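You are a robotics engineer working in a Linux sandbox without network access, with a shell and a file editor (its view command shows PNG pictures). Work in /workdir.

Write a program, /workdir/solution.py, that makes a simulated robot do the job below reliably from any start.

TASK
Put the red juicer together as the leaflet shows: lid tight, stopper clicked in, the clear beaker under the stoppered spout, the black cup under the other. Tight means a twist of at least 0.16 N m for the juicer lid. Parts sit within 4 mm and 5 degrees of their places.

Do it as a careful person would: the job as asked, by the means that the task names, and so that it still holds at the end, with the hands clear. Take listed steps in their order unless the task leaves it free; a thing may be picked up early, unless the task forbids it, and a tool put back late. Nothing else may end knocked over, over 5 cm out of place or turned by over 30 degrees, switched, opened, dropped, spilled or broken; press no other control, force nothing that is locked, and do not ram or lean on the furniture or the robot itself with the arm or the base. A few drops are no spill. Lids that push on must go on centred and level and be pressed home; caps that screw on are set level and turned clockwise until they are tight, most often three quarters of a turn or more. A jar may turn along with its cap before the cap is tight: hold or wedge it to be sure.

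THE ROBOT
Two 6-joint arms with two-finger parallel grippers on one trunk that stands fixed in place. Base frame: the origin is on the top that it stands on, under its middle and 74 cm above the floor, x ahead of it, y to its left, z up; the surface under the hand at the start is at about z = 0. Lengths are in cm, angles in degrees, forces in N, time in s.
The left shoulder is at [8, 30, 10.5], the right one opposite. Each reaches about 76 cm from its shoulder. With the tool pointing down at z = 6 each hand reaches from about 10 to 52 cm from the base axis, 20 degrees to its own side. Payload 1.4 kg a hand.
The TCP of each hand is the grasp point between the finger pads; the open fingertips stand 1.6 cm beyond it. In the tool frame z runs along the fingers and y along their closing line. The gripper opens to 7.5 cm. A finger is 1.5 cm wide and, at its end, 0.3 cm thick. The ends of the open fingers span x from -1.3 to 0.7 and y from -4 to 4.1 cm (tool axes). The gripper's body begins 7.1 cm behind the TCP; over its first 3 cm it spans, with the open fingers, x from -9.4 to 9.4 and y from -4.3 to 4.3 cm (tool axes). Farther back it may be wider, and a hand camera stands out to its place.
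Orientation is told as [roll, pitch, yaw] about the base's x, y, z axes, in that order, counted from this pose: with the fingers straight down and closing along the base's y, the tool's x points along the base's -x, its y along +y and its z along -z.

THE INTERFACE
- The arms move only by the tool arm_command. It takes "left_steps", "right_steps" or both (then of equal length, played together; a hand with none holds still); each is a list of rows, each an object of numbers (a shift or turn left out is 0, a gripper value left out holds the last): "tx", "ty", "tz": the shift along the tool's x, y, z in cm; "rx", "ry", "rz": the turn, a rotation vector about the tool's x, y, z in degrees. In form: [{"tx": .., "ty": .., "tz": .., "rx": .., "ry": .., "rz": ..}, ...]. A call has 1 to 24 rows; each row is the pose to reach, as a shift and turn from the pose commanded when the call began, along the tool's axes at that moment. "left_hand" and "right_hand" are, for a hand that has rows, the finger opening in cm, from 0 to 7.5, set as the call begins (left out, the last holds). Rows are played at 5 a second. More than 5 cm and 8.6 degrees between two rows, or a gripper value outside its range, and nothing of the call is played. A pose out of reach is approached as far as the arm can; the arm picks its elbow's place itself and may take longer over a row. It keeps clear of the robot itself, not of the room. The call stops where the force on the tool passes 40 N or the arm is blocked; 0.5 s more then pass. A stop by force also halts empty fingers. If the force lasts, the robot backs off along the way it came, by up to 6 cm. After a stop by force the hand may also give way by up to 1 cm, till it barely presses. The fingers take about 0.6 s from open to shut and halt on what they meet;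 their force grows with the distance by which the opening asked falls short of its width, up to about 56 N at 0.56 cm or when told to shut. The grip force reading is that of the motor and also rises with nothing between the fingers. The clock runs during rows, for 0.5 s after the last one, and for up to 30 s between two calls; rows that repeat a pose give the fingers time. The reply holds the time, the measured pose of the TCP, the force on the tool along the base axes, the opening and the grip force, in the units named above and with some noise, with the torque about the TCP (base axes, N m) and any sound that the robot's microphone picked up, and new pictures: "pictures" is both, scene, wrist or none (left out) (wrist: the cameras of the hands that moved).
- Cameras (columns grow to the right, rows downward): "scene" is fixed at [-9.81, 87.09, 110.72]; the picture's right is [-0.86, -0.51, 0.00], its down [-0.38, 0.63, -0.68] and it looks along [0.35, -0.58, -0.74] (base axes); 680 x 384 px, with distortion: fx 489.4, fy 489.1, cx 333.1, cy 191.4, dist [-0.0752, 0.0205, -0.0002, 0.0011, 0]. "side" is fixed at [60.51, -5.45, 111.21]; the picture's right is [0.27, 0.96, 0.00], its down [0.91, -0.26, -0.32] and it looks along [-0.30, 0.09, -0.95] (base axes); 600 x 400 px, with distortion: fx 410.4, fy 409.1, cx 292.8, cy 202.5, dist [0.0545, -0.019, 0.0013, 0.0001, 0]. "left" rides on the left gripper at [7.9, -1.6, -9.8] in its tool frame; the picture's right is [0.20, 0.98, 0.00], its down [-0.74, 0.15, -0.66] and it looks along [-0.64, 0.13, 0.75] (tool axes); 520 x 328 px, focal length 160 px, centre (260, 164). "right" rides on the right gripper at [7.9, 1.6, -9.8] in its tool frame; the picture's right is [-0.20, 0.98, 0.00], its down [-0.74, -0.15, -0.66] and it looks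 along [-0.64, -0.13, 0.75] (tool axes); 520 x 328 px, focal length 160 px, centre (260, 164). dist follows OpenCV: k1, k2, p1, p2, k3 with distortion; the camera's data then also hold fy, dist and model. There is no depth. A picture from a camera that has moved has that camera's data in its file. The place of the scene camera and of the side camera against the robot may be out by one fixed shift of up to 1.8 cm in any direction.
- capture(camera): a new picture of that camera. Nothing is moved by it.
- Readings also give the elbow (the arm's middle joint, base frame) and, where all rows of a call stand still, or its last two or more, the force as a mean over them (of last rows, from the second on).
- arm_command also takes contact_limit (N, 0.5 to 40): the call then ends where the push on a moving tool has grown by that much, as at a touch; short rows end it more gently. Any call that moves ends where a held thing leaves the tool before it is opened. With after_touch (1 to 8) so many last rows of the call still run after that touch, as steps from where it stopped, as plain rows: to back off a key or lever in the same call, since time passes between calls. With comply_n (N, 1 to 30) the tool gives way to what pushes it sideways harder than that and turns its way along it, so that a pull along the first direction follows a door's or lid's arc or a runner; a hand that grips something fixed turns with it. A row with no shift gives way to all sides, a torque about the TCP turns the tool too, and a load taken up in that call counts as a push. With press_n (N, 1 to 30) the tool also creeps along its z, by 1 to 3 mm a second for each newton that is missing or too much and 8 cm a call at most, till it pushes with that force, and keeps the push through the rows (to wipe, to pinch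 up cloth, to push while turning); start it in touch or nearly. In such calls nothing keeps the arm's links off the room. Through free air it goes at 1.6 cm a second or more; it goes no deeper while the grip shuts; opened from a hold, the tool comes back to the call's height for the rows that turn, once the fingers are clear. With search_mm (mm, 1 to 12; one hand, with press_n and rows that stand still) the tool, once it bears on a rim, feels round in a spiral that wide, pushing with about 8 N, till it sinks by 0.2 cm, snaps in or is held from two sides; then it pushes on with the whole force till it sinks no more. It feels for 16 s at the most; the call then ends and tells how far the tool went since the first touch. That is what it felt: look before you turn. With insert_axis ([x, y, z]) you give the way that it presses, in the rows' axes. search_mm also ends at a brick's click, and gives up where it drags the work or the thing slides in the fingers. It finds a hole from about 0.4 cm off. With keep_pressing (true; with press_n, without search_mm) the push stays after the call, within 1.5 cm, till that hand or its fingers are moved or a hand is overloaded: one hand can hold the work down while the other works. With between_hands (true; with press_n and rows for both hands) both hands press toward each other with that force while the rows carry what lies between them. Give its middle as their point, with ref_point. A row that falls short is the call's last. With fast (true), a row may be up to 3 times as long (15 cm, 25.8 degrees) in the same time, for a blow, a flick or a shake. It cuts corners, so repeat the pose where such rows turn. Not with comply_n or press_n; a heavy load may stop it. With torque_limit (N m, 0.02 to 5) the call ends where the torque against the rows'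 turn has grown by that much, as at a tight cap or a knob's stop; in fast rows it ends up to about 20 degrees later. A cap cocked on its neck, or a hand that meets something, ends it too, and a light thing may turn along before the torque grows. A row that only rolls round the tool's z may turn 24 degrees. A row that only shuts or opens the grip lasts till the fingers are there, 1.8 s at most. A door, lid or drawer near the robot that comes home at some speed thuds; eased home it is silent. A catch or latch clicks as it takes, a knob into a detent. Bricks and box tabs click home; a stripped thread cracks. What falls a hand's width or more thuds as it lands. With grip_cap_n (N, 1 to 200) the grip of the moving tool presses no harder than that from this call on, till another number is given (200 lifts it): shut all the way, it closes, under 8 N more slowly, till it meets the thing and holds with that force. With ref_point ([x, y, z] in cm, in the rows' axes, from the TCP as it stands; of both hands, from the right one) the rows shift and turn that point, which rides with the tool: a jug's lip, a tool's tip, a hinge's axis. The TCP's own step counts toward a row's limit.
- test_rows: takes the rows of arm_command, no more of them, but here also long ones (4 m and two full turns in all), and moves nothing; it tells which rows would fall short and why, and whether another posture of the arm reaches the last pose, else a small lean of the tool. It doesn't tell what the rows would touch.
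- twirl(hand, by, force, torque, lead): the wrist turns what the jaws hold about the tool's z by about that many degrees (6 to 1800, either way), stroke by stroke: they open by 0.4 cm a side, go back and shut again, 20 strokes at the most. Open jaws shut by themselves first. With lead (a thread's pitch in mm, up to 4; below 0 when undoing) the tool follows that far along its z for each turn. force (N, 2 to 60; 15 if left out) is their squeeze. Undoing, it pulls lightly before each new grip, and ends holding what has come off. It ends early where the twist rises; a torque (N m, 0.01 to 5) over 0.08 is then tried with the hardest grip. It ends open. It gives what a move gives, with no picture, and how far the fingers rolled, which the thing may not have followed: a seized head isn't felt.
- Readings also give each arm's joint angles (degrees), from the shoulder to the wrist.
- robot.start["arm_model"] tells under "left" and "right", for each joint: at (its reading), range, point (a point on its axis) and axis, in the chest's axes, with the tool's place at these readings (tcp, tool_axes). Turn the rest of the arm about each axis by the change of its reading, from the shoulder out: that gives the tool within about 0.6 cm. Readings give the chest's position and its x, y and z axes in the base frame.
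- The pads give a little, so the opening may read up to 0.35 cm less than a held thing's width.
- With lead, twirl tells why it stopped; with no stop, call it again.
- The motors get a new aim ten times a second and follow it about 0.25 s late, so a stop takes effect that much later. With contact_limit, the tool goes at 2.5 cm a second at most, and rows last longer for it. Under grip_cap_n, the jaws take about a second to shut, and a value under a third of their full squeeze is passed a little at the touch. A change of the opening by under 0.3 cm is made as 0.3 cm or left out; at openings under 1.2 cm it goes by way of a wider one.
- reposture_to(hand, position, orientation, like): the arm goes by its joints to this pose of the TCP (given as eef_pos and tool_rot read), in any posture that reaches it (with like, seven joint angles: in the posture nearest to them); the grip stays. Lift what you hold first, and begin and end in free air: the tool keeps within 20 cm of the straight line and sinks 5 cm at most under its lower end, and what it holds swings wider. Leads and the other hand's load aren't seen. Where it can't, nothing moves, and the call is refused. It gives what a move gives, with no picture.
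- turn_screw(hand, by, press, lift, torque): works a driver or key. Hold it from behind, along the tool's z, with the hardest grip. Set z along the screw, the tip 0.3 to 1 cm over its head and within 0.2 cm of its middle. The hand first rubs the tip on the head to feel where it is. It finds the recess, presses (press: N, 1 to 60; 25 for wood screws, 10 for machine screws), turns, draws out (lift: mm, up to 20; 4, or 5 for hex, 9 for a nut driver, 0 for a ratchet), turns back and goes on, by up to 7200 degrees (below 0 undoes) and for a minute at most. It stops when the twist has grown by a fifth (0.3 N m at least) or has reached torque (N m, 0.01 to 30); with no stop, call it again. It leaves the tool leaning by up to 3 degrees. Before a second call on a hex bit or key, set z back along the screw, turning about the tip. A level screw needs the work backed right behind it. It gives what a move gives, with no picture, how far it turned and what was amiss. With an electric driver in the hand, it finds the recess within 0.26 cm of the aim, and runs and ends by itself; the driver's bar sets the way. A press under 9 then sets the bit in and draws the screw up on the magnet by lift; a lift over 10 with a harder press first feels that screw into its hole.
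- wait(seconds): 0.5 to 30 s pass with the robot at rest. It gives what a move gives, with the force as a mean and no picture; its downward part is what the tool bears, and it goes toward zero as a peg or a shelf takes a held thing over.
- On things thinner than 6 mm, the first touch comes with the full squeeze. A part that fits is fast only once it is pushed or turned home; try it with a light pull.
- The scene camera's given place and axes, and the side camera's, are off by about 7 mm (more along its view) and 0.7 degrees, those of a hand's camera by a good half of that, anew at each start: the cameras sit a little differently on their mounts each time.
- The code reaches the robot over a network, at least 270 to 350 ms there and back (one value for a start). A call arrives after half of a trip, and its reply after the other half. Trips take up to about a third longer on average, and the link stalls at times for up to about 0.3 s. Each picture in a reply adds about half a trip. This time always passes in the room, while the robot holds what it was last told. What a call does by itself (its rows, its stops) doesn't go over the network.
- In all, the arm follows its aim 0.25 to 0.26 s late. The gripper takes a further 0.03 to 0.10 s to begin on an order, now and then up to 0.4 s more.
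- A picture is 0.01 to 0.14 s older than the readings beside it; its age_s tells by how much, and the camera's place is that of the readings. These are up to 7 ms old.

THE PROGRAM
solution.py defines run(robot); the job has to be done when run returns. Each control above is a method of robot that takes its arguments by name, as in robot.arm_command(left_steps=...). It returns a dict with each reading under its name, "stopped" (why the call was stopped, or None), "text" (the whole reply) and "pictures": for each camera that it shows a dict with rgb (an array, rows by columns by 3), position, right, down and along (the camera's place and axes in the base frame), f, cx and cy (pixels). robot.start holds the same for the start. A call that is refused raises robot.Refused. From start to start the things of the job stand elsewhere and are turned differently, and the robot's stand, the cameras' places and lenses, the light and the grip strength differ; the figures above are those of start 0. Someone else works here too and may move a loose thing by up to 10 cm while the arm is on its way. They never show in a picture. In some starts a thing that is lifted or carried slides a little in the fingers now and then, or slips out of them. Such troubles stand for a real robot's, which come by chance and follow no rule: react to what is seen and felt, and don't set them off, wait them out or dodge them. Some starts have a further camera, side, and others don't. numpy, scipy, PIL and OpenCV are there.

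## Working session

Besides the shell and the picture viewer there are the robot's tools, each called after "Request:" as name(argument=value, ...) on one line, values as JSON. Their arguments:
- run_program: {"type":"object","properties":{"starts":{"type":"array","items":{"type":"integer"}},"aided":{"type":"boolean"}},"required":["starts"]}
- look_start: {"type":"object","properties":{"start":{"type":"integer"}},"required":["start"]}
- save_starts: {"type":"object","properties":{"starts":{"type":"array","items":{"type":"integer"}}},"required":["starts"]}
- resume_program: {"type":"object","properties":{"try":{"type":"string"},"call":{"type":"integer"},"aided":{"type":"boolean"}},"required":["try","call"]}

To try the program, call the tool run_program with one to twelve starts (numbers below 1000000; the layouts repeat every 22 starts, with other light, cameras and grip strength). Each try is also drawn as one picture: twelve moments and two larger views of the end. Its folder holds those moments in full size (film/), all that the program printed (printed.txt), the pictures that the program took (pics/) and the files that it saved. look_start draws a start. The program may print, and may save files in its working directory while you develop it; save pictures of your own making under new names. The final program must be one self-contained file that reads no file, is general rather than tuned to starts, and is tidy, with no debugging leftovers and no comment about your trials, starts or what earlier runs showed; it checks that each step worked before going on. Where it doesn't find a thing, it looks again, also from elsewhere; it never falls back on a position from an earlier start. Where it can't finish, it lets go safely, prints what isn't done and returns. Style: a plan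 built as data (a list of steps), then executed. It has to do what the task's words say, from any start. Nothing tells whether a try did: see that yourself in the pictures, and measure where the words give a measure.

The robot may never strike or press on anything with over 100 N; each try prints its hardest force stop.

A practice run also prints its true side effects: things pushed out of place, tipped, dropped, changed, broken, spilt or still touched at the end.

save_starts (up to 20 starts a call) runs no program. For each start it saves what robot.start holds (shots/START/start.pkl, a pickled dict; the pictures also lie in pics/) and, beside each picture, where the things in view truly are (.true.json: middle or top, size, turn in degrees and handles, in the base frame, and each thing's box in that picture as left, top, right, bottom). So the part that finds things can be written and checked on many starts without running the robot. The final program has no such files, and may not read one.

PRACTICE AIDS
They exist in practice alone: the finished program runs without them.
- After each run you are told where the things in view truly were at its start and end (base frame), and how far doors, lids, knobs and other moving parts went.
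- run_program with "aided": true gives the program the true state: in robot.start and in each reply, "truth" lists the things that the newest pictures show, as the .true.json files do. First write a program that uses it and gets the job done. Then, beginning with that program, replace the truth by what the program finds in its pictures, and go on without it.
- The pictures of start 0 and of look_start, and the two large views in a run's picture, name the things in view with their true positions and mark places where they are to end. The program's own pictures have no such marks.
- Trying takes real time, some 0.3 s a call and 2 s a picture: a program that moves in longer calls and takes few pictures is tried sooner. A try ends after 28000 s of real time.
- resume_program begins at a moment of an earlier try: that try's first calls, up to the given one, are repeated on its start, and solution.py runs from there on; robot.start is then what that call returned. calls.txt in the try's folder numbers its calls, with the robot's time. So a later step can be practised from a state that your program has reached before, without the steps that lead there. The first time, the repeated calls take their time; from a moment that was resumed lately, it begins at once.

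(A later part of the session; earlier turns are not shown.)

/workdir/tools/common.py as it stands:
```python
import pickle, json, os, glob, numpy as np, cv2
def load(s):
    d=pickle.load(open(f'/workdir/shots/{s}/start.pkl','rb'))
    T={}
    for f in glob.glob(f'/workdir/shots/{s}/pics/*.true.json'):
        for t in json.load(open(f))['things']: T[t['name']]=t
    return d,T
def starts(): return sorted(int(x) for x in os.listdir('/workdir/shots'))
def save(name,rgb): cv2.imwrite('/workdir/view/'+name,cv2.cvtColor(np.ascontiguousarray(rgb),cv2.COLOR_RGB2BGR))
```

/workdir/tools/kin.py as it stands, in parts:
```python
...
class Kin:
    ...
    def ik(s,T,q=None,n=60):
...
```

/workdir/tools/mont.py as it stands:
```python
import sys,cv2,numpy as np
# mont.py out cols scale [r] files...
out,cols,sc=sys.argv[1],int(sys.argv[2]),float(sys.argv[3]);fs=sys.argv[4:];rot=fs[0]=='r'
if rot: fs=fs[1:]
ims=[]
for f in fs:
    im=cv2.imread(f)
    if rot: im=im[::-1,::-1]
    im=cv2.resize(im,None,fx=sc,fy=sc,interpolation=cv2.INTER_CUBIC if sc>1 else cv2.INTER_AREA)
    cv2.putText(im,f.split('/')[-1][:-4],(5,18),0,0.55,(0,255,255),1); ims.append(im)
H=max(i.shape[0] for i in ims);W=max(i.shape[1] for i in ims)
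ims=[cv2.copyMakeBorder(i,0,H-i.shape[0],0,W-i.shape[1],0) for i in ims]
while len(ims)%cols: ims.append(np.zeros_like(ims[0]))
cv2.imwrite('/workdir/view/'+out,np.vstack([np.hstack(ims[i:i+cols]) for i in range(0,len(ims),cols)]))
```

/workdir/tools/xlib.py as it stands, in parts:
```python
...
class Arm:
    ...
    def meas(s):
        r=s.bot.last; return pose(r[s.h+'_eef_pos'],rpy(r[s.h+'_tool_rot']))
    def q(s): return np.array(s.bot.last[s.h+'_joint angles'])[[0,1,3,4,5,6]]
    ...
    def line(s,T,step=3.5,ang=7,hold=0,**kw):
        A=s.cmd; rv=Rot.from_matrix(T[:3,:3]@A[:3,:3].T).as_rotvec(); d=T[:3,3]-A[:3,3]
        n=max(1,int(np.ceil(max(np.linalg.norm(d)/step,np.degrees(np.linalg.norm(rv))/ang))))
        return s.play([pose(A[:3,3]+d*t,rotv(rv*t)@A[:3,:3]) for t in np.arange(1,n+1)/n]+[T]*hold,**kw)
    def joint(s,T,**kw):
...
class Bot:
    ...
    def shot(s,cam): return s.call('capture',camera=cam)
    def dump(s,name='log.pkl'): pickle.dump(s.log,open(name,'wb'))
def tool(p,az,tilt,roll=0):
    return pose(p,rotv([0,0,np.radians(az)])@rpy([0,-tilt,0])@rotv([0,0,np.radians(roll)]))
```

View /workdir/view/a.png

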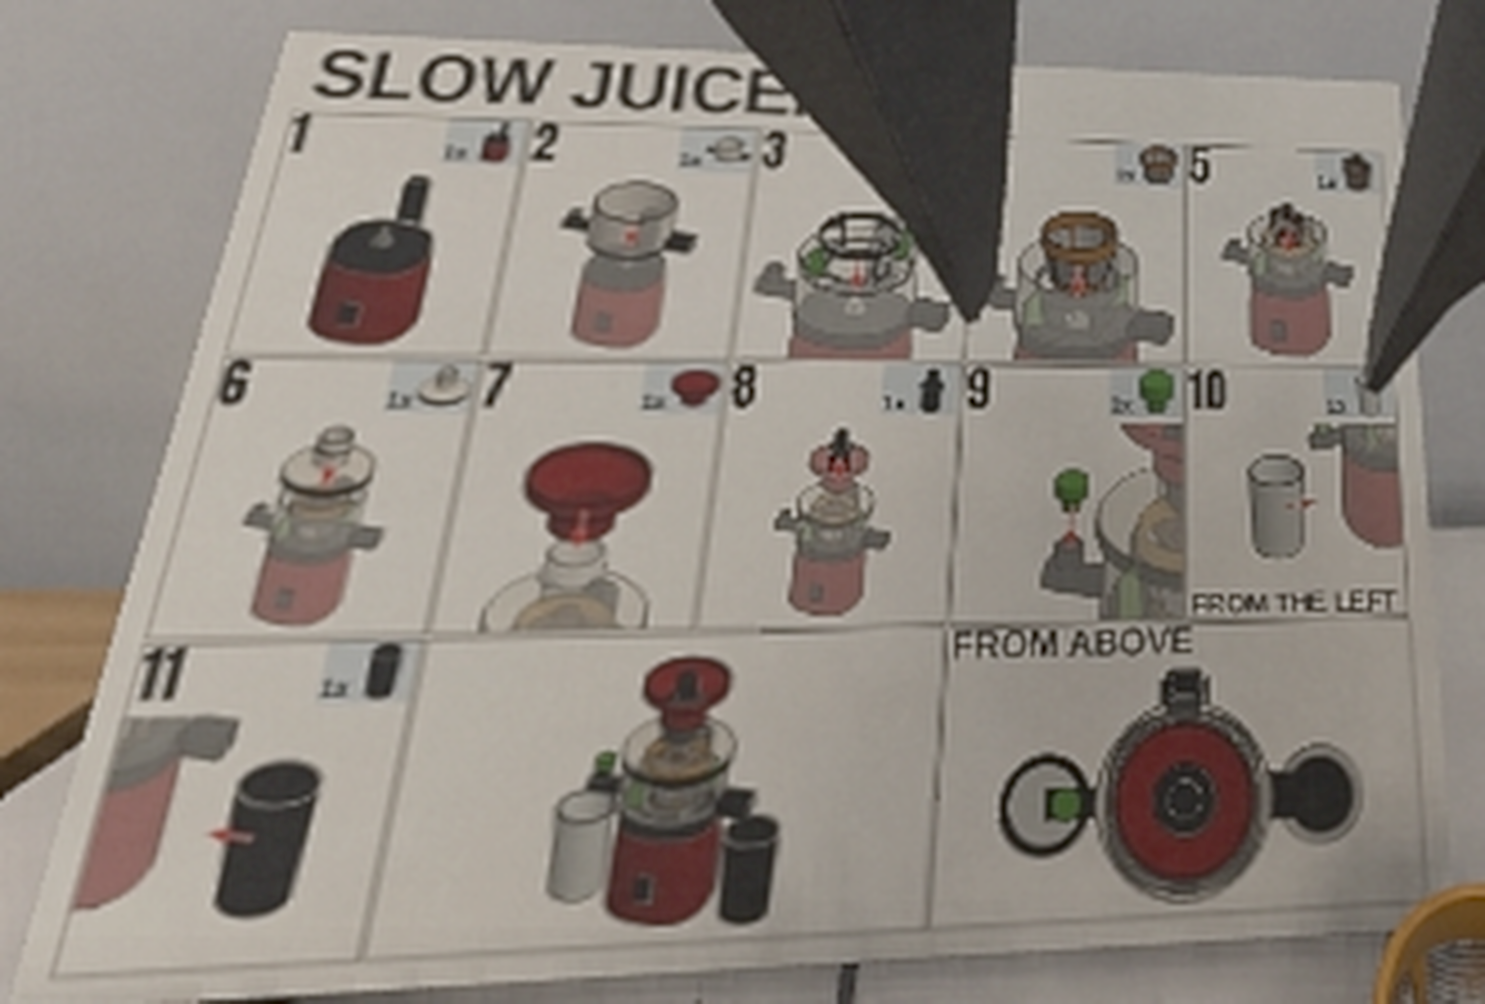

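View /workdir/view/b.png

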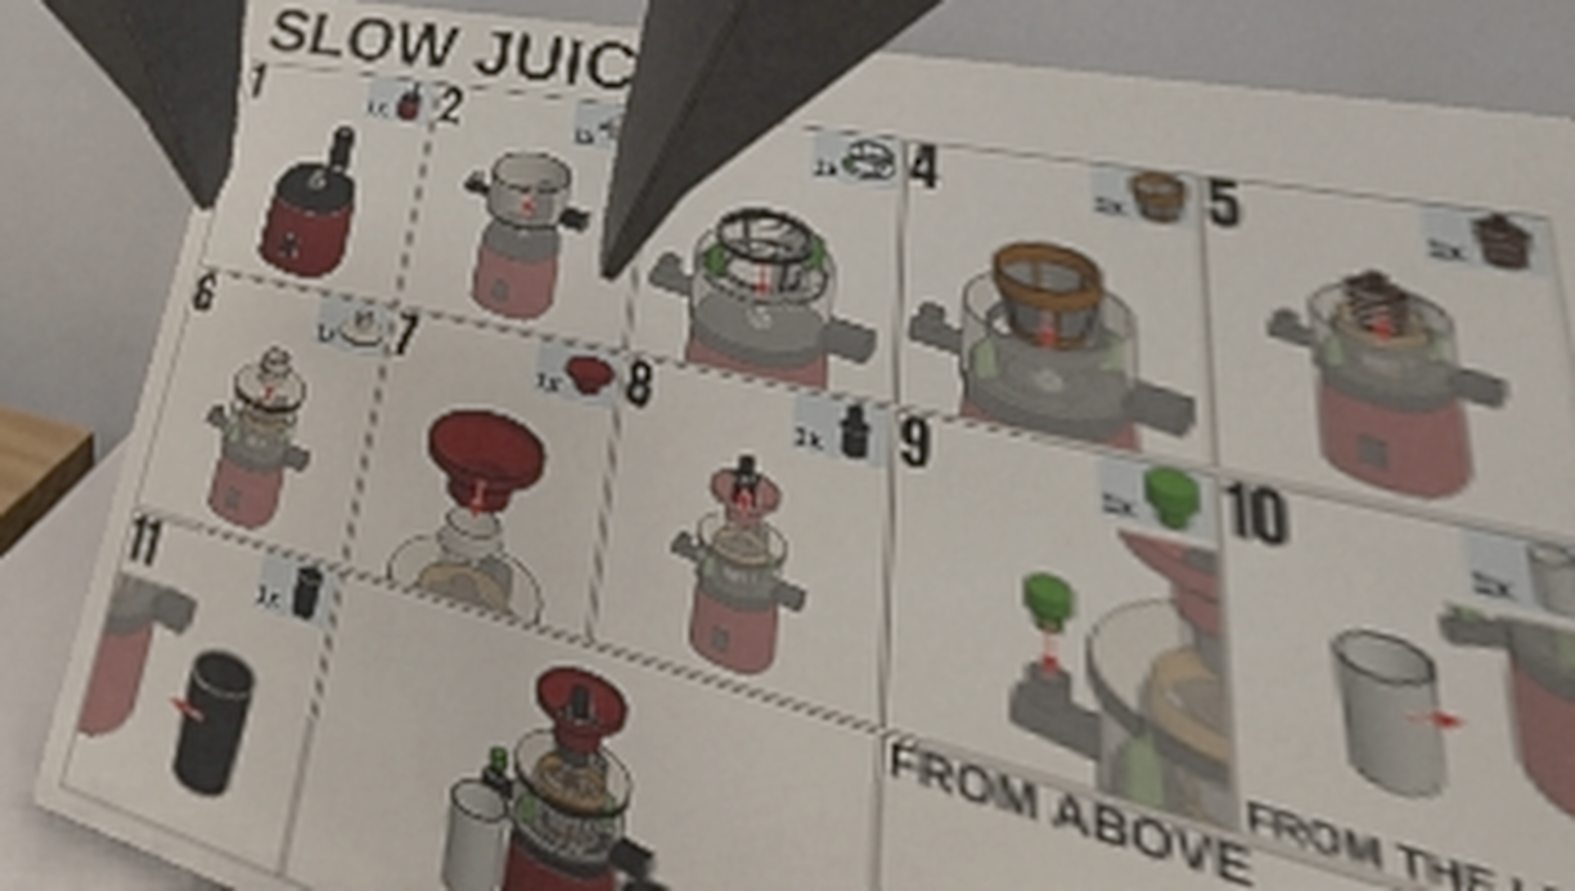

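View /workdir/runs/004_start0/film.png

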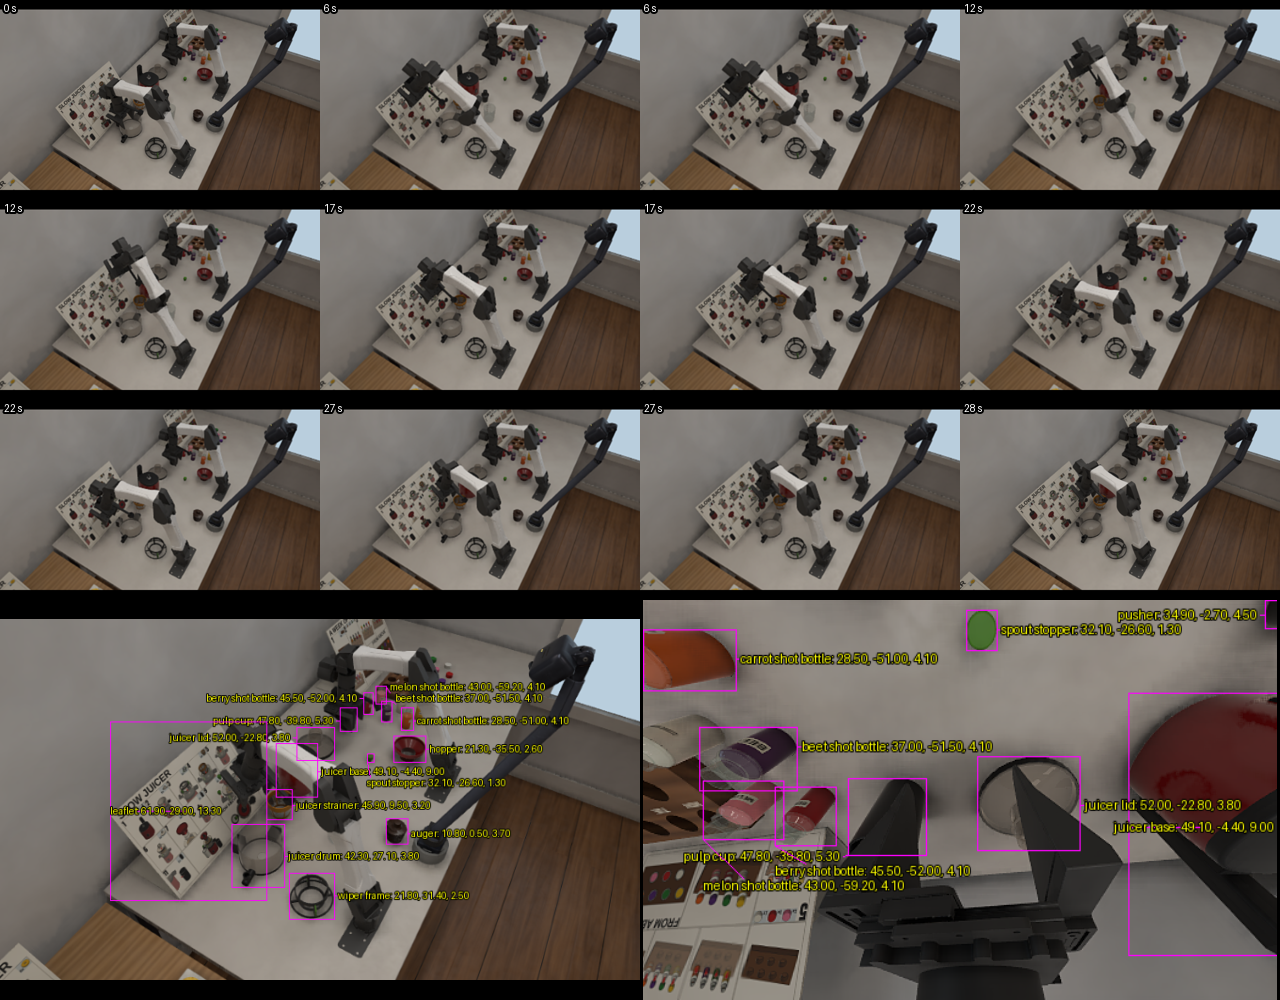

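```bash
cd /workdir; python3 - <<'EOF'
import pickle
L=pickle.load(open('runs/004_start0/log.pkl','rb'))
for n,kw,r,a,b in L:
    if n=='arm_command':
        print([ (k,v) for k,v in r.items() if k not in('text','truth','pictures') and not k.startswith(('left_','right_','chest'))])
EOF
cat > solution.py <<'EOF'
import sys,os
sys.path.insert(0,'/workdir/tools')
from xlib import *
def run(robot):
    b=Bot(robot)
    T={t['name']:np.array(t['centre']) for t in robot.start['truth']}
    def polar(A,p):
        d=p[:2]-A.K.pt[0,:2]; return np.hypot(*d),np.degrees(np.arctan2(d[1],d[0]))
    def at(A,r,az,z,tilt,roll=0,daz=0):
        a=np.radians(az); return tool([A.K.pt[0,0]+r*np.cos(a),A.K.pt[0,1]+r*np.sin(a),z],az+daz,tilt,roll)
    def up(A):
        r,az=polar(A,A.cmd[:3,3]); A.line(at(A,r,az,A.cmd[2,3]+3,25)); A.joint(at(A,28,az,27,35))
    for A in (b.left,b.right): up(A)
    for name,A,top in [('juicer drum',b.left,7.5),('wiper frame',b.left,5),('juicer strainer',b.left,6.4),('juice beaker',b.left,10.5),('juicer base',b.left,16),('juicer lid',b.right,7.5),('hopper',b.right,5.2),('spout stopper',b.right,2.5),('pusher',b.right,9),('auger',b.right,7.4),('pulp cup',b.right,10.5)]:
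        r,az=polar(A,T[name]); print(name,r,az)
        A.joint(at(A,28,az,27,35))
        for dr,z,tilt in [(4,top+5,15),(2,top+3.5,30),(-2,top+3.5,50),(-5,top+3.5,65)]:
            if name=='juicer base' and tilt<20: tilt=25
            if name=='juicer base' and dr>0: dr=-1
            G=at(A,r+dr,az,z,tilt)
            if A.K.ik(G,A.q())[1]>0.05 or (r<25 and tilt>40): continue
            A.joint(at(A,r+dr,az,z+2,tilt)); A.line(G,hold=2); b.shot(A.h); print('  ',len(b.log),dr,z,tilt,A.meas()[:3,3]-G[:3,3])
        up(A)
        if name=='juicer base': A.joint(at(A,28,20,27,35))
    b.dump()
EOF
```

```text
[('stopped', None), ('time_s', 1.7), ("left joints allow a turn about the tool's z of", [120.0, -120.0])]
[('stopped', None), ('time_s', 3.9), ("left joints allow a turn about the tool's z of", [120.0, -120.0])]
[('stopped', None), ('time_s', 6.3), ('left hand out of reach, approached as far as the arm can', "row 5 (row 5: the arm can't take that pose from this posture; short by 3.2 cm and 2.0 degrees)"), ("left joints allow a turn about the tool's z of", [120.0, -120.0])]
[('stopped', None), ('time_s', 8.7), ("left joints allow a turn about the tool's z of", [120.0, -120.0])]
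[('stopped', None), ('time_s', 11.2), ("left joints allow a turn about the tool's z of", [0.0, -120.0])]
[('stopped', None), ('time_s', 14.4), ("left joints allow a turn about the tool's z of", [120.0, -120.0])]
[('stopped', None), ('time_s', 16.8), ("left joints allow a turn about the tool's z of", [120.0, -120.0])]
[('stopped', None), ('time_s', 19.2), ("left joints allow a turn about the tool's z of", [120.0, -110.0])]
[('stopped', None), ('time_s', 22.1), ("left joints allow a turn about the tool's z of", [120.0, -120.0])]
[('stopped', None), ('time_s', 24.5), ("left joints allow a turn about the tool's z of", [120.0, -120.0])]
[('stopped', None), ('time_s', 26.9), ("left joints allow a turn about the tool's z of", [120.0, -120.0])]
```

Request:
run_program(starts=[4], aided=true)

```text
start 4: the program ran to its end; ended at 185 s after 143 calls; force stops 0; side effects: none; picture: runs/005_start4/film.png
truly, at the start (base frame, cm): juicer base middle [50.0, -1.0, 9.0], turned 176.0 degrees; juicer drum middle [40.6, 24.7, 3.8], turned -94.0 degrees; wiper frame middle [22.3, 38.7, 2.5], turned 115.0 degrees; juicer strainer middle [30.5, 6.3, 3.2], turned -63.0 degrees; auger middle [28.8, -8.1, 3.7], turned 76.0 degrees; hopper middle [24.4, -24.6, 2.6], turned -83.0 degrees; pusher middle [11.1, -0.1, 4.5], turned -7.0 degrees; juice beaker middle [20.9, 21.2, 5.3], turned 115.0 degrees; pulp cup middle [36.6, -37.5, 5.3], turned -178.0 degrees; juicer lid middle [51.6, -22.2, 3.8], turned -40.0 degrees; spout stopper middle [16.9, -2.1, 1.3], turned -95.0 degrees; beet shot bottle middle [37.0, -46.5, 4.1], turned -121.0 degrees; berry shot bottle middle [45.5, -47.0, 4.1], turned -80.0 degrees; carrot shot bottle middle [28.5, -46.0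, 4.1], turned -84.0 degrees; leaflet middle [61.9, 34.0, 13.3], turned -90.0 degrees; melon shot bottle middle [43.0, -54.2, 4.1], turned -113.0 degrees
truly, at the end (base frame, cm): juicer base middle [50.0, -1.0, 9.0], turned 176.0 degrees; juicer drum middle [33.2, 21.9, 3.8], turned -100.0 degrees; wiper frame middle [22.3, 38.7, 2.5], turned 115.0 degrees; juicer strainer middle [30.5, 6.3, 3.2], turned -63.0 degrees; auger middle [28.8, -8.1, 3.7], turned 76.0 degrees; hopper middle [24.4, -24.6, 2.6], turned -83.0 degrees; pusher middle [8.6, -6.8, 2.4], turned -17.0 degrees; juice beaker middle [20.8, 21.5, 5.3], turned 109.0 degrees; pulp cup middle [36.6, -37.5, 5.3], turned -178.0 degrees; juicer lid middle [51.6, -22.2, 3.8], turned -40.0 degrees; spout stopper middle [16.9, -2.1, 1.3], turned -95.0 degrees; beet shot bottle middle [37.0, -46.5, 4.1], turned -121.0 degrees; carrot shot bottle middle [28.5, -46.0, 4.1], turned -84.0 degrees; berry shot bottle middle [45.5, -47.0, 4.1], turned -80.0 degrees; leaflet middle [61.9, 34.0, 13.3], turned -90.0 degrees; coconut shot bottle middle [34.0, -54.0, 4.1], turned -117.0 degrees
juicer drum 35.000548567129634 -8.676465458529291
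   8 4 12.5 15 [-0.09  0.07 -0.11]
   11 2 11.0 30 [0.02 0.03 0.17]
   14 -2 11.0 50 [-0.04  0.02  0.09]
   17 -5 11.0 65 [0.01 0.04 0.12]
wiper frame 18.48589732742233 28.145414764493562
   23 4 10 15 [-0.1   0.05  0.12]
   26 2 8.5 30 [-0.07 -0.    0.11]
juicer strainer 34.07333855083766 -44.024948036325206
   32 4 11.4 15 [-0.12  0.01 -0.02]
   35 2 9.9 30 [-0.04  0.06  0.16]
   38 -2 9.9 50 [-0.02  0.09  0.14]
   41 -5 9.9 65 [0.01 0.07 0.1 ]
juice beaker 17.29446154119867 -30.509218035227466
   47 4 15.5 15 [-0.09 -0.03 -0.06]
   50 2 14.0 30 [-0.02  0.08  0.03]
juicer base 53.81226997627957 -35.14902800079055
   56 -2 19.5 50 [-0.08  0.06 -0.4 ]
   59 -5 19.5 65 [-0.07 -0.1   0.17]
juicer lid 46.26567193935478 9.731065987152725
   66 2 11.0 30 [-0.1   0.01  0.16]
   69 -2 11.0 50 [-0.05  0.08  0.17]
   72 -5 11.0 65 [0.02 0.05 0.08]
hopper 19.181668332029933 16.413139653476442
   78 4 10.2 15 [-0.03  0.03  0.05]
   81 2 8.7 30 [-0.03 -0.01  0.16]
spout stopper 29.972260508677017 68.67426945156227
   87 4 7.5 15 [-0.01 -0.04  0.14]
   90 2 6.0 30 [0.2  0.5  0.69]
   93 -2 6.0 50 [0.49 1.35 2.04]
   96 -5 6.0 65 [0.33 1.   1.65]
pusher 30.35154691280166 80.32664456759652
   102 4 14 15 [0.53 1.44 0.14]
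   105 2 12.5 30 [0.5  1.36 0.52]
   108 -2 12.5 50 [0.51 1.41 1.06]
   111 -5 12.5 65 [0.53 1.4  1.35]
auger 31.627937017769593 43.872679349078915
   117 4 12.4 15 [0.51 1.4  0.45]
   120 2 10.9 30 [0.43 1.3  0.66]
   123 -2 10.9 50 [0.46 1.31 1.06]
   126 -5 10.9 65 [0.5  1.28 1.36]
pulp cup 31.50095871556928 -13.736268305622572
   132 4 15.5 15 [0.69 1.68 2.91]
   135 2 14.0 30 [0.63 1.68 3.  ]
   138 -2 14.0 50 [0.56 1.67 3.27]
   141 -5 14.0 65 [0.65 1.65 3.28]
```

```bash
cd /workdir/runs/005_start4/pics; ls *.png | tr '\n' ' '; F=($(ls *.png | tail -n +5)); python3 /workdir/tools/mont.py a.png 4 0.96 r ${F[@]:0:16}; python3 /workdir/tools/mont.py b.png 4 0.96 r ${F[@]:16:20}
```

```text
000_left.png 000_right.png 000_scene.png 000_side.png 009_left.png 013_left.png 016_left.png 020_left.png 028_left.png 031_left.png 039_left.png 042_left.png 046_left.png 049_left.png 057_left.png 061_left.png 068_left.png 071_left.png 080_right.png 084_right.png 087_right.png 095_right.png 099_right.png 106_right.png 110_right.png 113_right.png 117_right.png 124_right.png 127_right.png 131_right.png 134_right.png 141_right.png 145_right.png 148_right.png 151_right.png 158_right.png 162_right.png 165_right.png 168_right.png 
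```

View /workdir/view/a.png

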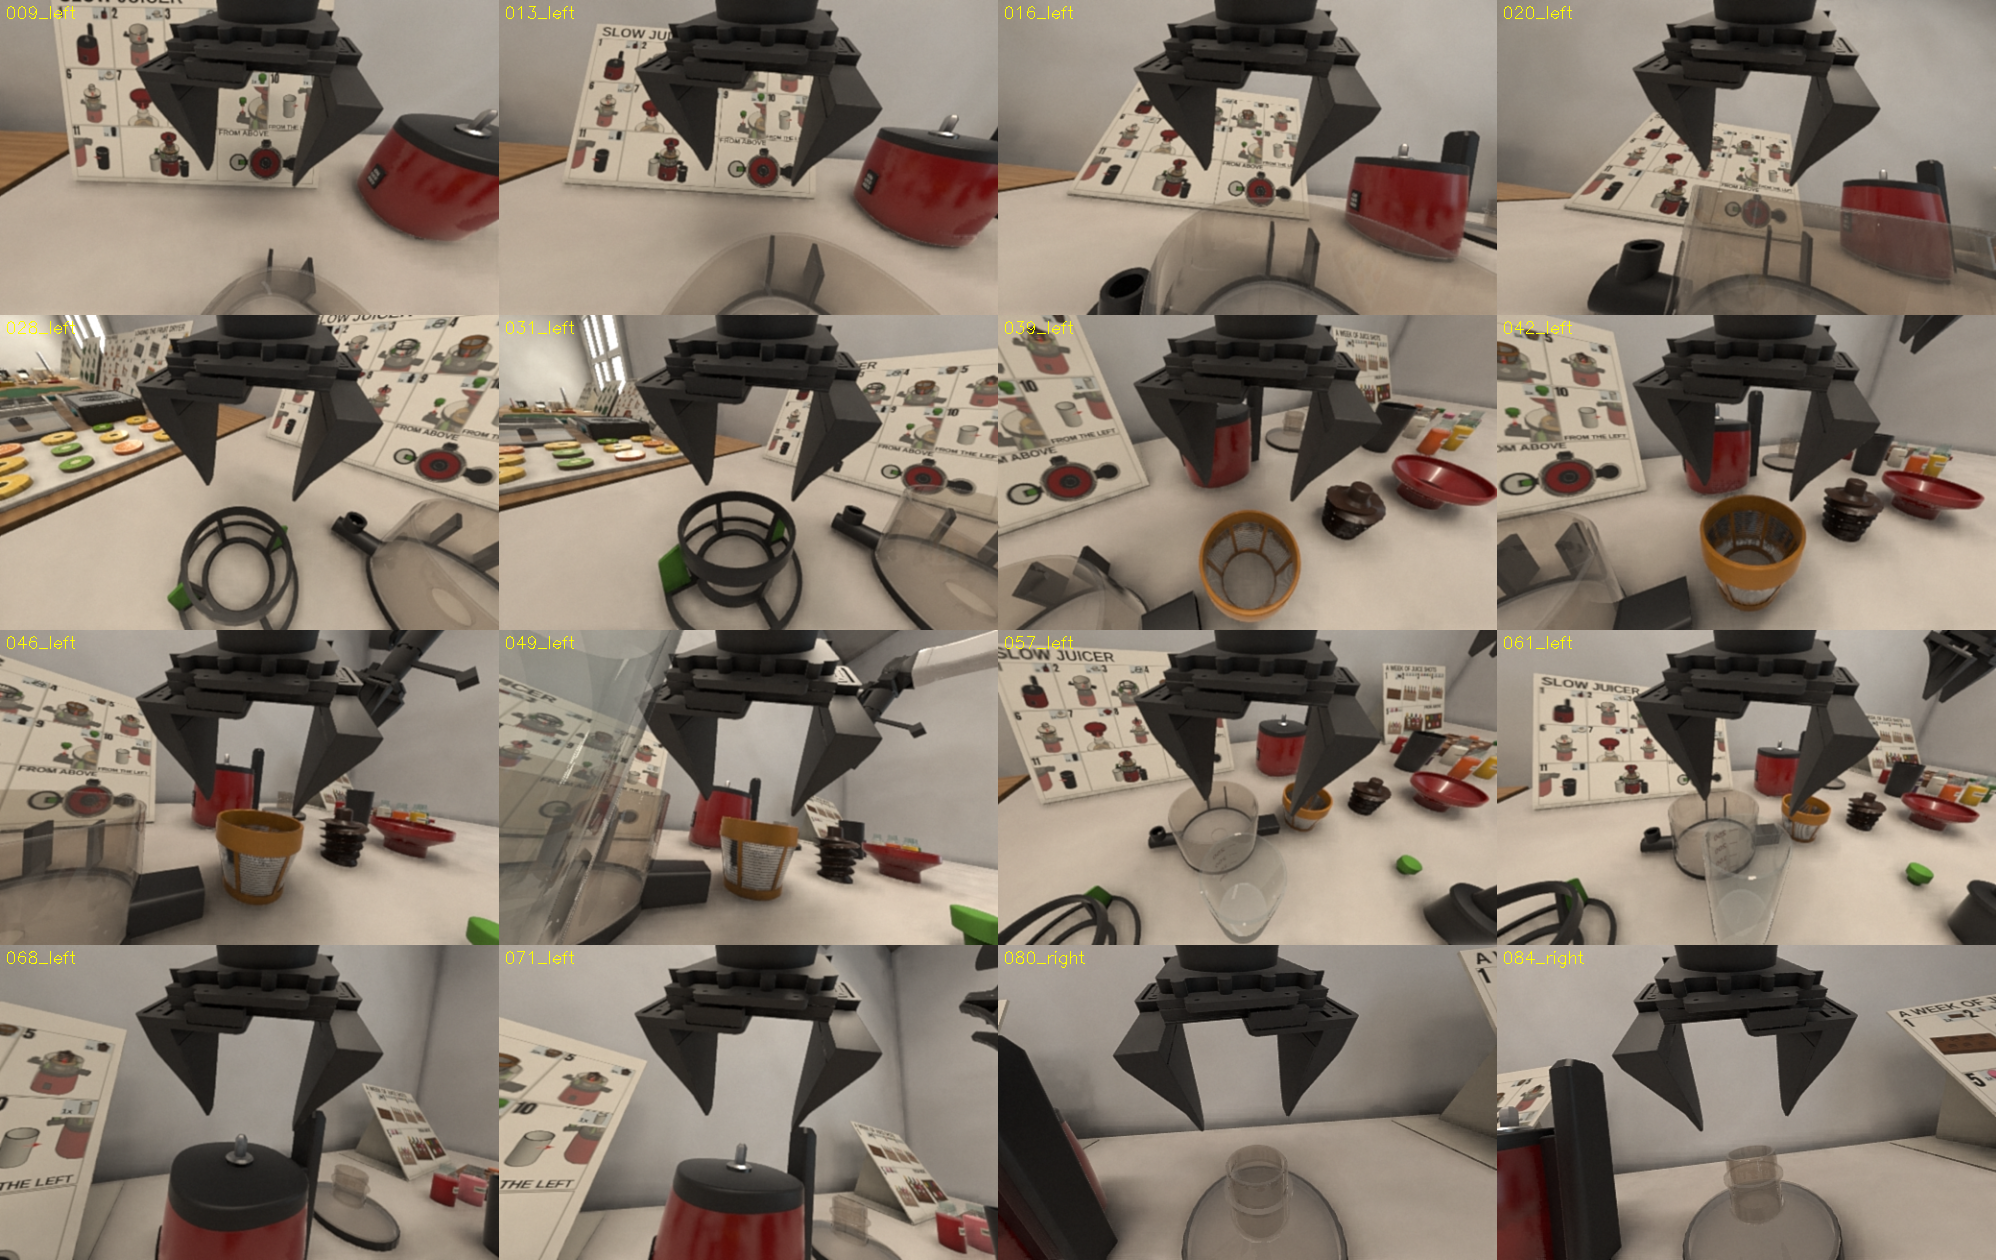

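View /workdir/view/b.png

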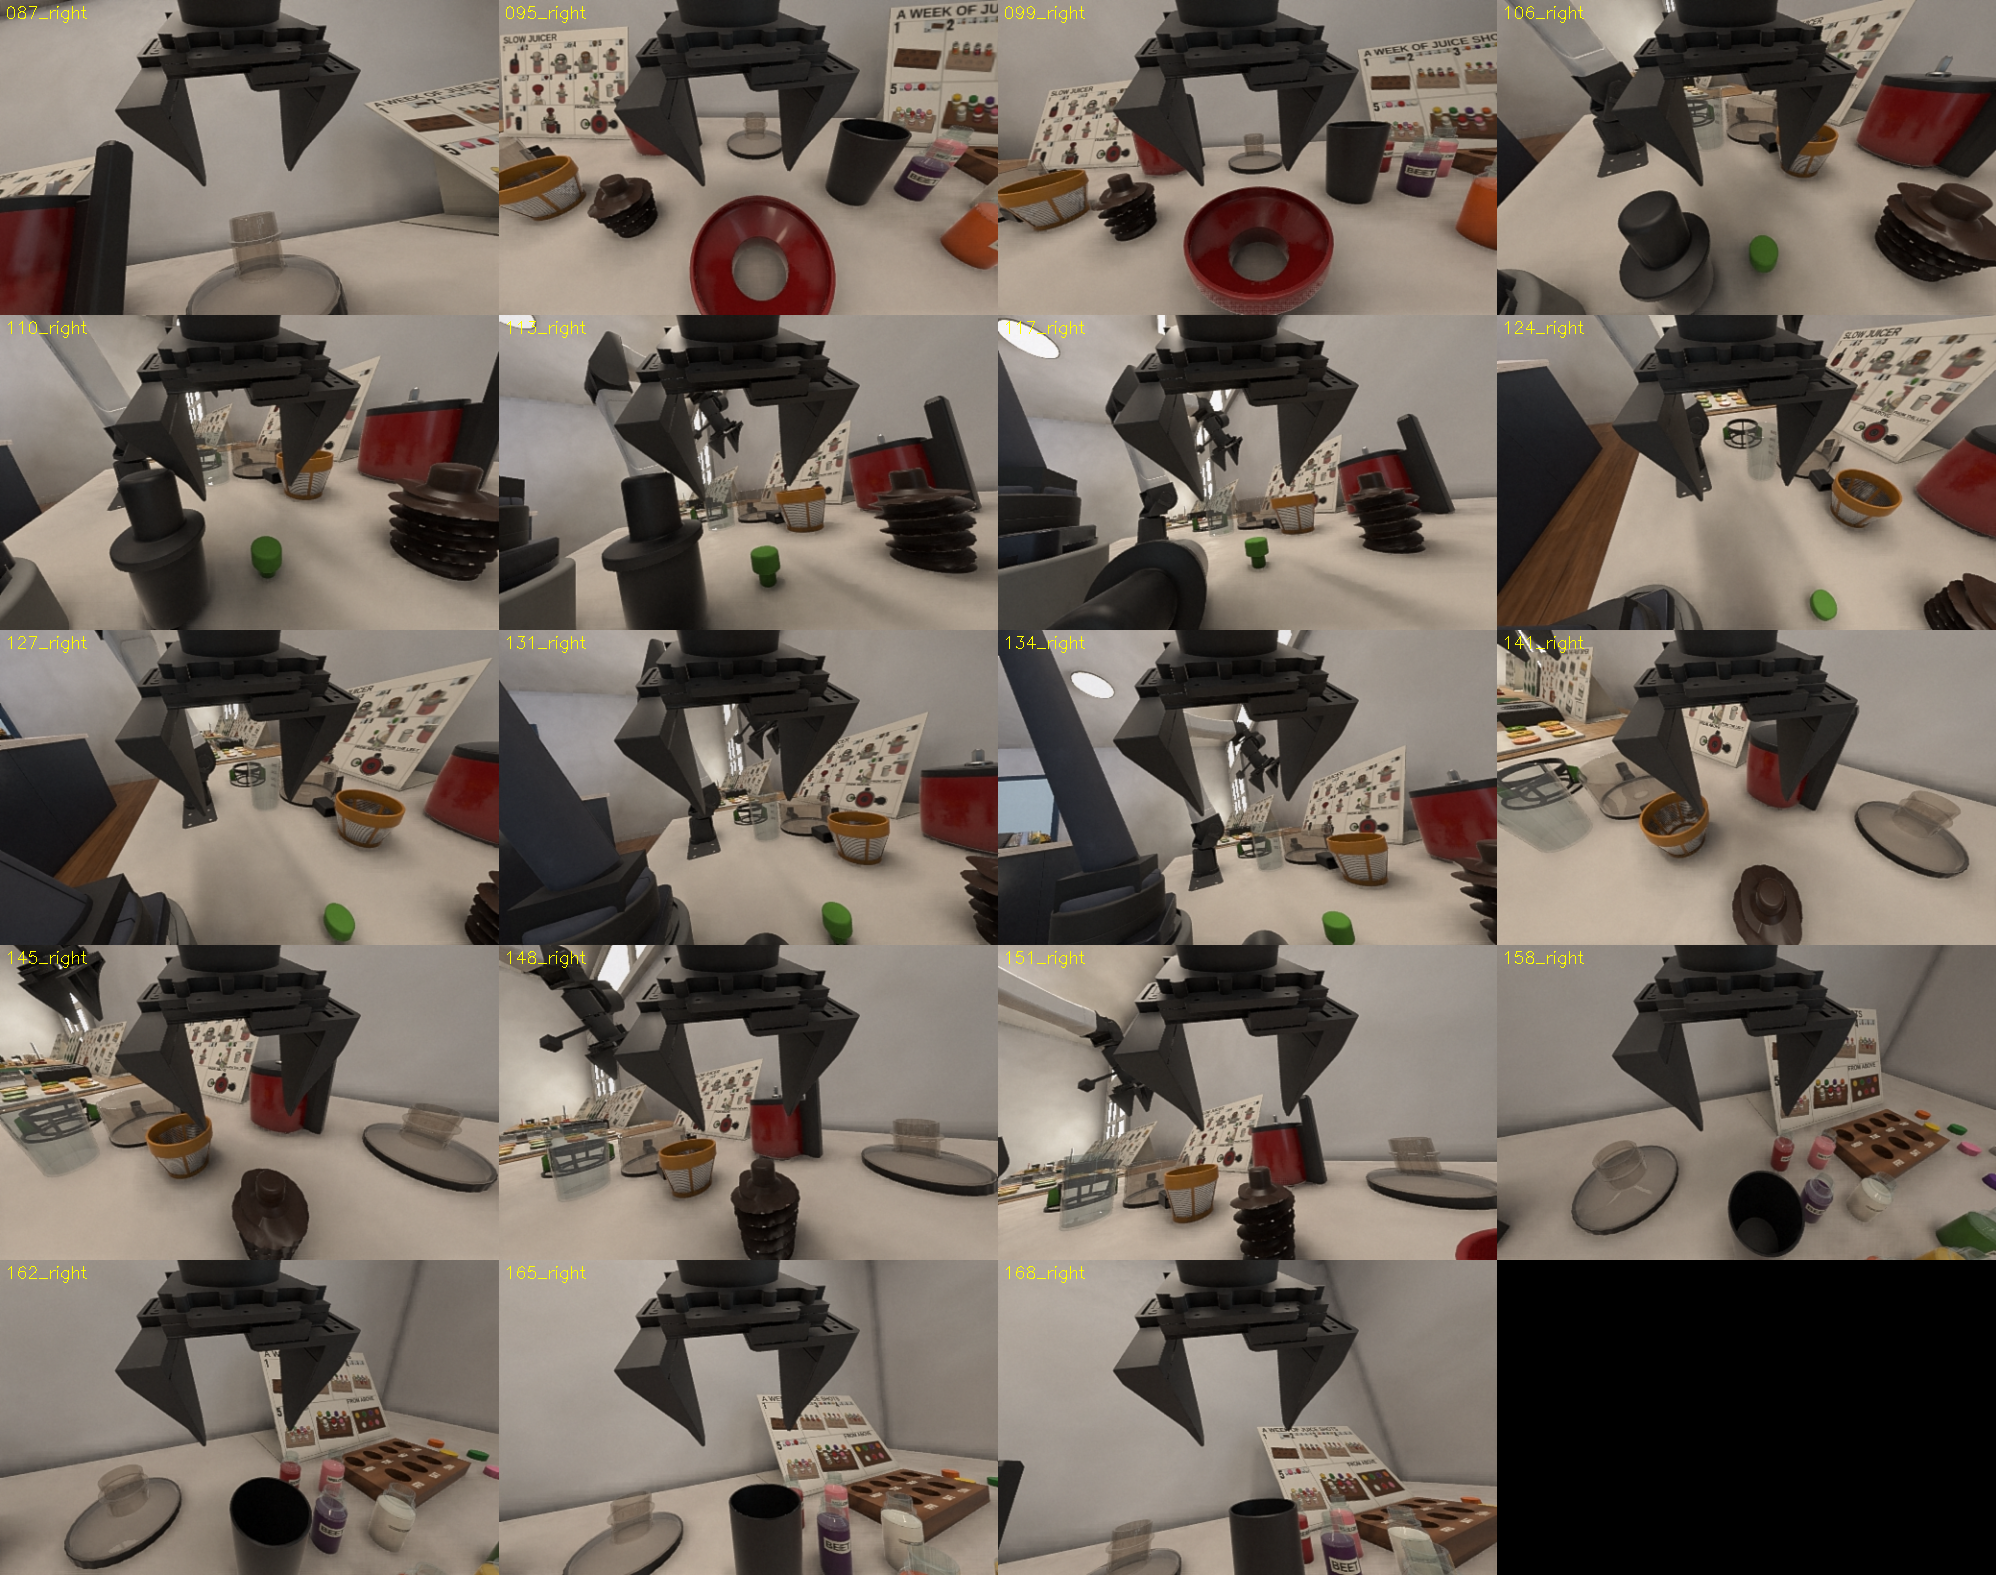

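```bash
cd /workdir/tools; cat > t2.py <<'EOF'
from common import *; from kin import *
np.set_printoptions(precision=2,suppress=True)
S={}
for s in starts():
    d,T=load(s)
    for n,t in T.items(): S.setdefault(n,set()).add(tuple(t['size']))
    if s<12:
        o=[]
        for h in('left','right'):
            p=d['pictures'][h];R=rpy(d[h+'_tool_rot'])
            o.append((R.T@(p['position']-d[h+'_eef_pos']),R.T@p['along'],R.T@p['right'],p['f'],p['cx'],p['cy'],p['rgb'].shape,'dist' in p))
        print(s,*o[0],'|',*o[1][:1],o[1][3])
print(S)
EOF
python3 t2.py; P=../runs/005_start4/pics; python3 - <<'EOF'
import cv2,numpy as np
P='/workdir/runs/005_start4/pics/'
def c(f,x0,y0,w,h,s):
    im=cv2.imread(P+f+'.png')[::-1,::-1][y0:y0+h,x0:x0+w]
    im=cv2.resize(im,(600,450),interpolation=cv2.INTER_LANCZOS4); return (255*(im/255.)**0.6).astype(np.uint8)
a=[c('068_left',160,165,180,135,1),c('145_right',200,223,140,105,1),c('080_right',185,193,180,135,1),c('031_left',160,178,200,150,1),c('020_left',70,178,200,150,1),c('113_right',360,140,160,120,1)]
cv2.imwrite('/workdir/view/a.png',np.vstack([np.hstack(a[:3]),np.hstack(a[3:])]))
EOF
```

```text
0 [ 7.88 -1.61 -9.88] [-0.64  0.13  0.76] [ 0.2   0.98 -0.  ] 160.1 260.0 164.0 (328, 520, 3) False | [ 7.89  1.59 -9.83] 160.1
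1 [ 7.84 -1.57 -9.91] [-0.64  0.13  0.75] [0.2  0.98 0.  ] 160.1 260.0 164.0 (328, 520, 3) False | [ 7.94  1.64 -9.84] 160.1
2 [ 7.9  -1.61 -9.87] [-0.64  0.13  0.75] [ 0.2   0.98 -0.  ] 160.1 260.0 164.0 (328, 520, 3) False | [ 7.87  1.57 -9.82] 160.1
3 [ 7.82 -1.66 -9.92] [-0.64  0.13  0.76] [ 0.2   0.98 -0.  ] 160.1 260.0 164.0 (328, 520, 3) False | [ 7.82  1.65 -9.84] 160.1
4 [ 7.81 -1.61 -9.94] [-0.64  0.13  0.76] [0.2  0.98 0.  ] 160.1 260.0 164.0 (328, 520, 3) False | [ 7.9   1.72 -9.85] 160.1
5 [ 7.81 -1.62 -9.86] [-0.64  0.13  0.75] [0.2  0.98 0.  ] 160.1 260.0 164.0 (328, 520, 3) False | [ 7.86  1.71 -9.84] 160.1
6 [ 7.83 -1.66 -9.87] [-0.64  0.13  0.75] [ 0.2   0.98 -0.  ] 160.1 260.0 164.0 (328, 520, 3) False | [ 7.83  1.7  -9.88] 160.1
7 [ 7.86 -1.59 -9.9 ] [-0.64  0.13  0.75] [ 0.2   0.98 -0.  ] 160.1 260.0 164.0 (328, 520, 3) False | [ 7.95  1.6  -9.83] 160.1
8 [ 7.86 -1.68 -9.88] [-0.64  0.13  0.75] [ 0.2   0.98 -0.  ] 160.1 260.0 164.0 (328, 520, 3) False | [ 7.83  1.62 -9.82] 160.1
9 [ 7.83 -1.68 -9.88] [-0.64  0.13  0.76] [ 0.2   0.98 -0.  ] 160.1 260.0 164.0 (328, 520, 3) False | [ 7.81  1.66 -9.83] 160.1
10 [ 7.92 -1.59 -9.88] [-0.64  0.13  0.75] [ 0.2   0.98 -0.  ] 160.1 260.0 164.0 (328, 520, 3) False | [ 7.91  1.55 -9.83] 160.1
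11 [ 7.68 -1.57 -9.64] [-0.64  0.14  0.75] [ 0.2   0.98 -0.  ] 160.1 260.0 164.0 (328, 520, 3) False | [ 7.92  1.6  -9.86] 160.1
{'juicer base': {(12.4, 15.8, 18.0)}, 'juicer drum': {(21.1, 15.0, 7.5)}, 'wiper frame': {(11.9, 11.9, 5.0)}, 'juicer strainer': {(8.2, 8.2, 6.4)}, 'auger': {(6.5, 6.5, 7.4)}, 'hopper': {(11.0, 11.0, 5.2)}, 'pusher': {(4.9, 4.9, 9.0)}, 'juice beaker': {(7.0, 7.0, 10.5)}, 'pulp cup': {(7.0, 7.0, 10.5)}, 'juicer lid': {(13.7, 13.7, 7.5)}, 'spout stopper': {(2.3, 2.3, 2.5)}, 'leaflet': {(42.0, 19.3, 26.5)}, 'beet shot bottle': {(3.5, 3.5, 8.2)}, 'berry shot bottle': {(3.5, 3.5, 8.2)}, 'carrot shot bottle': {(3.5, 3.5, 8.2)}, 'melon shot bottle': {(3.5, 3.5, 8.2)}, 'coconut shot bottle': {(3.5, 3.5, 8.2)}, 'ginger shot bottle': {(3.5, 3.5, 8.2)}, 'kale shot bottle': {(3.5, 3.5, 8.2)}, 'pineapple ring': {(5.8, 5.8, 1.0)}, 'week rack': {(25.0, 12.8, 3.0)}}
```

View /workdir/view/a.png

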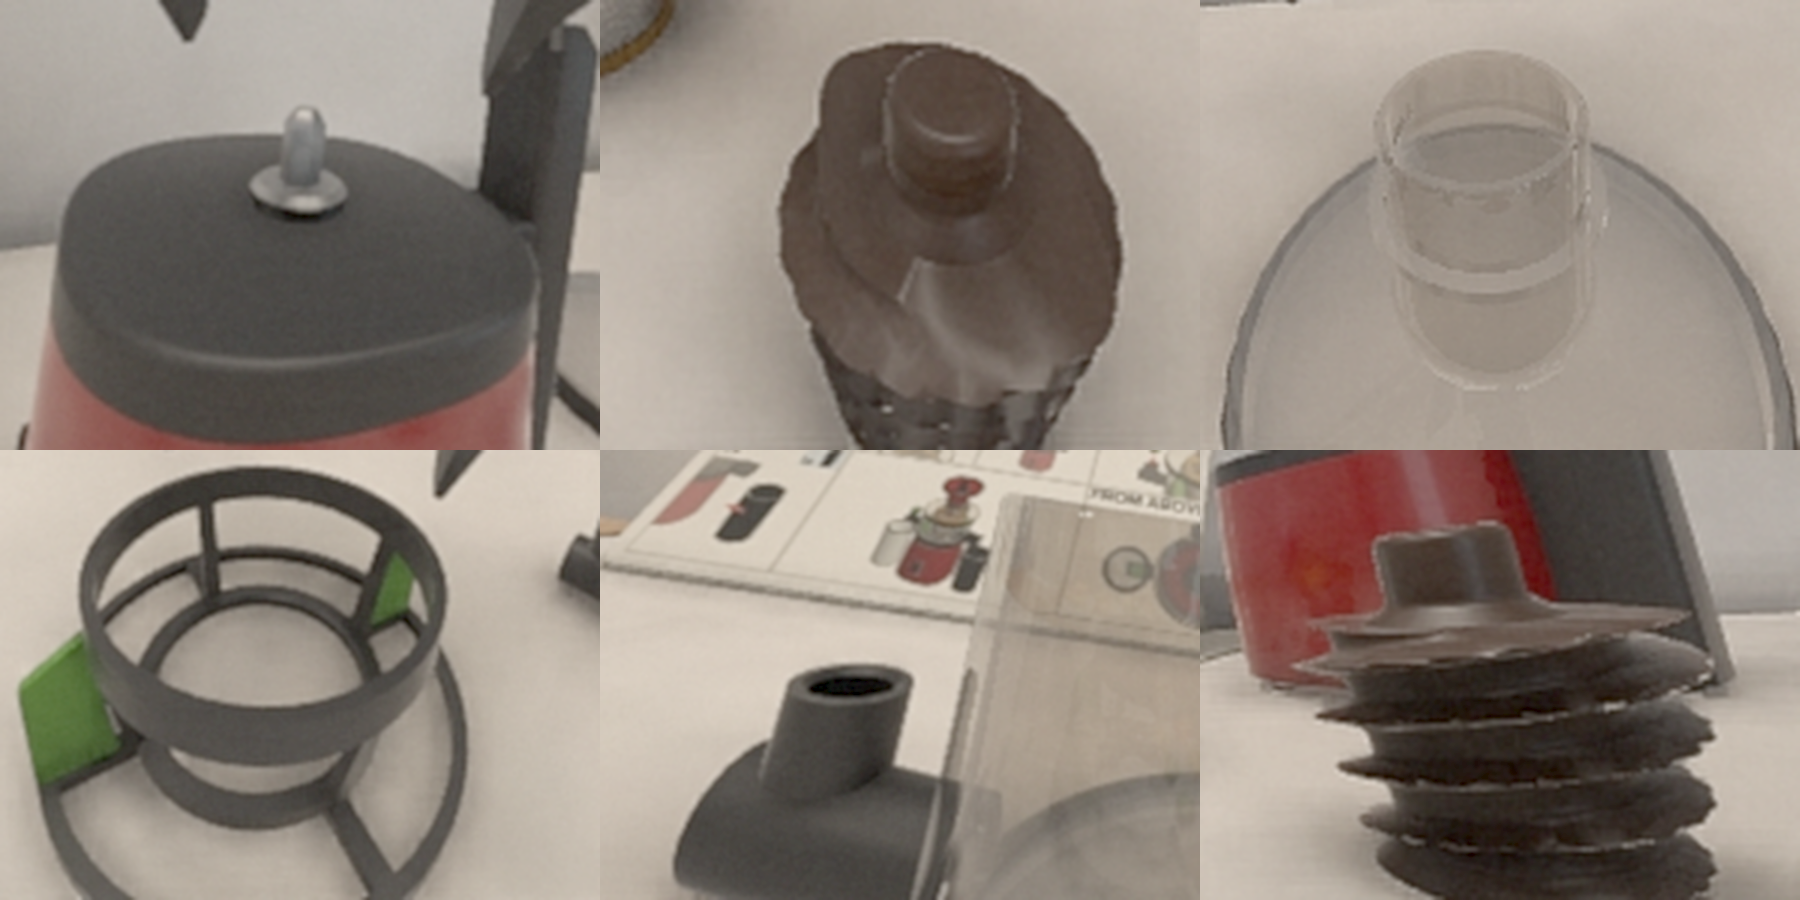

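```bash
cd /workdir/tools; cat > t3.py <<'EOF'
from common import *; from kin import *
L=pickle.load(open('/workdir/runs/005_start4/log.pkl','rb'))
pics=[(i,c,p,r['truth']) for i,(n,kw,r,a,b) in enumerate(L) for c,p in r['pictures'].items()]
RINGS={'juicer drum':[(6.3,0),(6.3,7.5)],'wiper frame':[(5.95,0),(4.1,5)],'juicer strainer':[(4.1,6.4),(2.6,0)],'auger':[(1,7.4),(2.2,0)],'hopper':[(5.5,5.2)],'pusher':[(1.1,9),(2.45,5.8),(1.9,0)],'juice beaker':[(3.5,10.5),(3.2,0)],'pulp cup':[(3.5,10.5),(3.2,0)],'juicer lid':[(6.85,0),(2.2,7.5)],'spout stopper':[(1.15,2.5)],'juicer base':[(6.2,0),(6.2,12)]}
ims=[]
for i,c,p,tr in [pics[k] for k in (4,6,10,13,17,19,27,31,32)]:
    im=cv2.resize(p['rgb'],None,fx=1.25,fy=1.25)
    R=np.array([p['right'],p['down'],p['along']])
    for t in tr:
        if t['name'] not in RINGS: continue
        c0=np.array(t['centre']);y=np.radians(t['yaw'])
        if t['name']=='juicer base': c0[:2]-=1.7*np.array([-np.sin(y),np.cos(y)])
        if t['name']=='juicer drum': c0[:2]-=1.2*np.array([-np.sin(y),np.cos(y)])
        for r,z in RINGS[t['name']]:
            a=np.linspace(0,6.283,60);X=np.c_[c0[0]+r*np.cos(a),c0[1]+r*np.sin(a),z+0*a]
            Y=(X-p['position'])@R.T
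            if (Y[:,2]<2).any(): continue
            u=(Y[:,:2]/Y[:,2:]*p['f']+[p['cx'],p['cy']])*1.25
            cv2.polylines(im,[np.int32(u*8)],False,(0,255,255),1,cv2.LINE_AA,3)
    ims.append(im[::-1,::-1][90:])
save('a.png',np.vstack([np.hstack(ims[i:i+3]) for i in (0,3,6)]))
EOF
python3 t3.py
```

```text
(no output)
```

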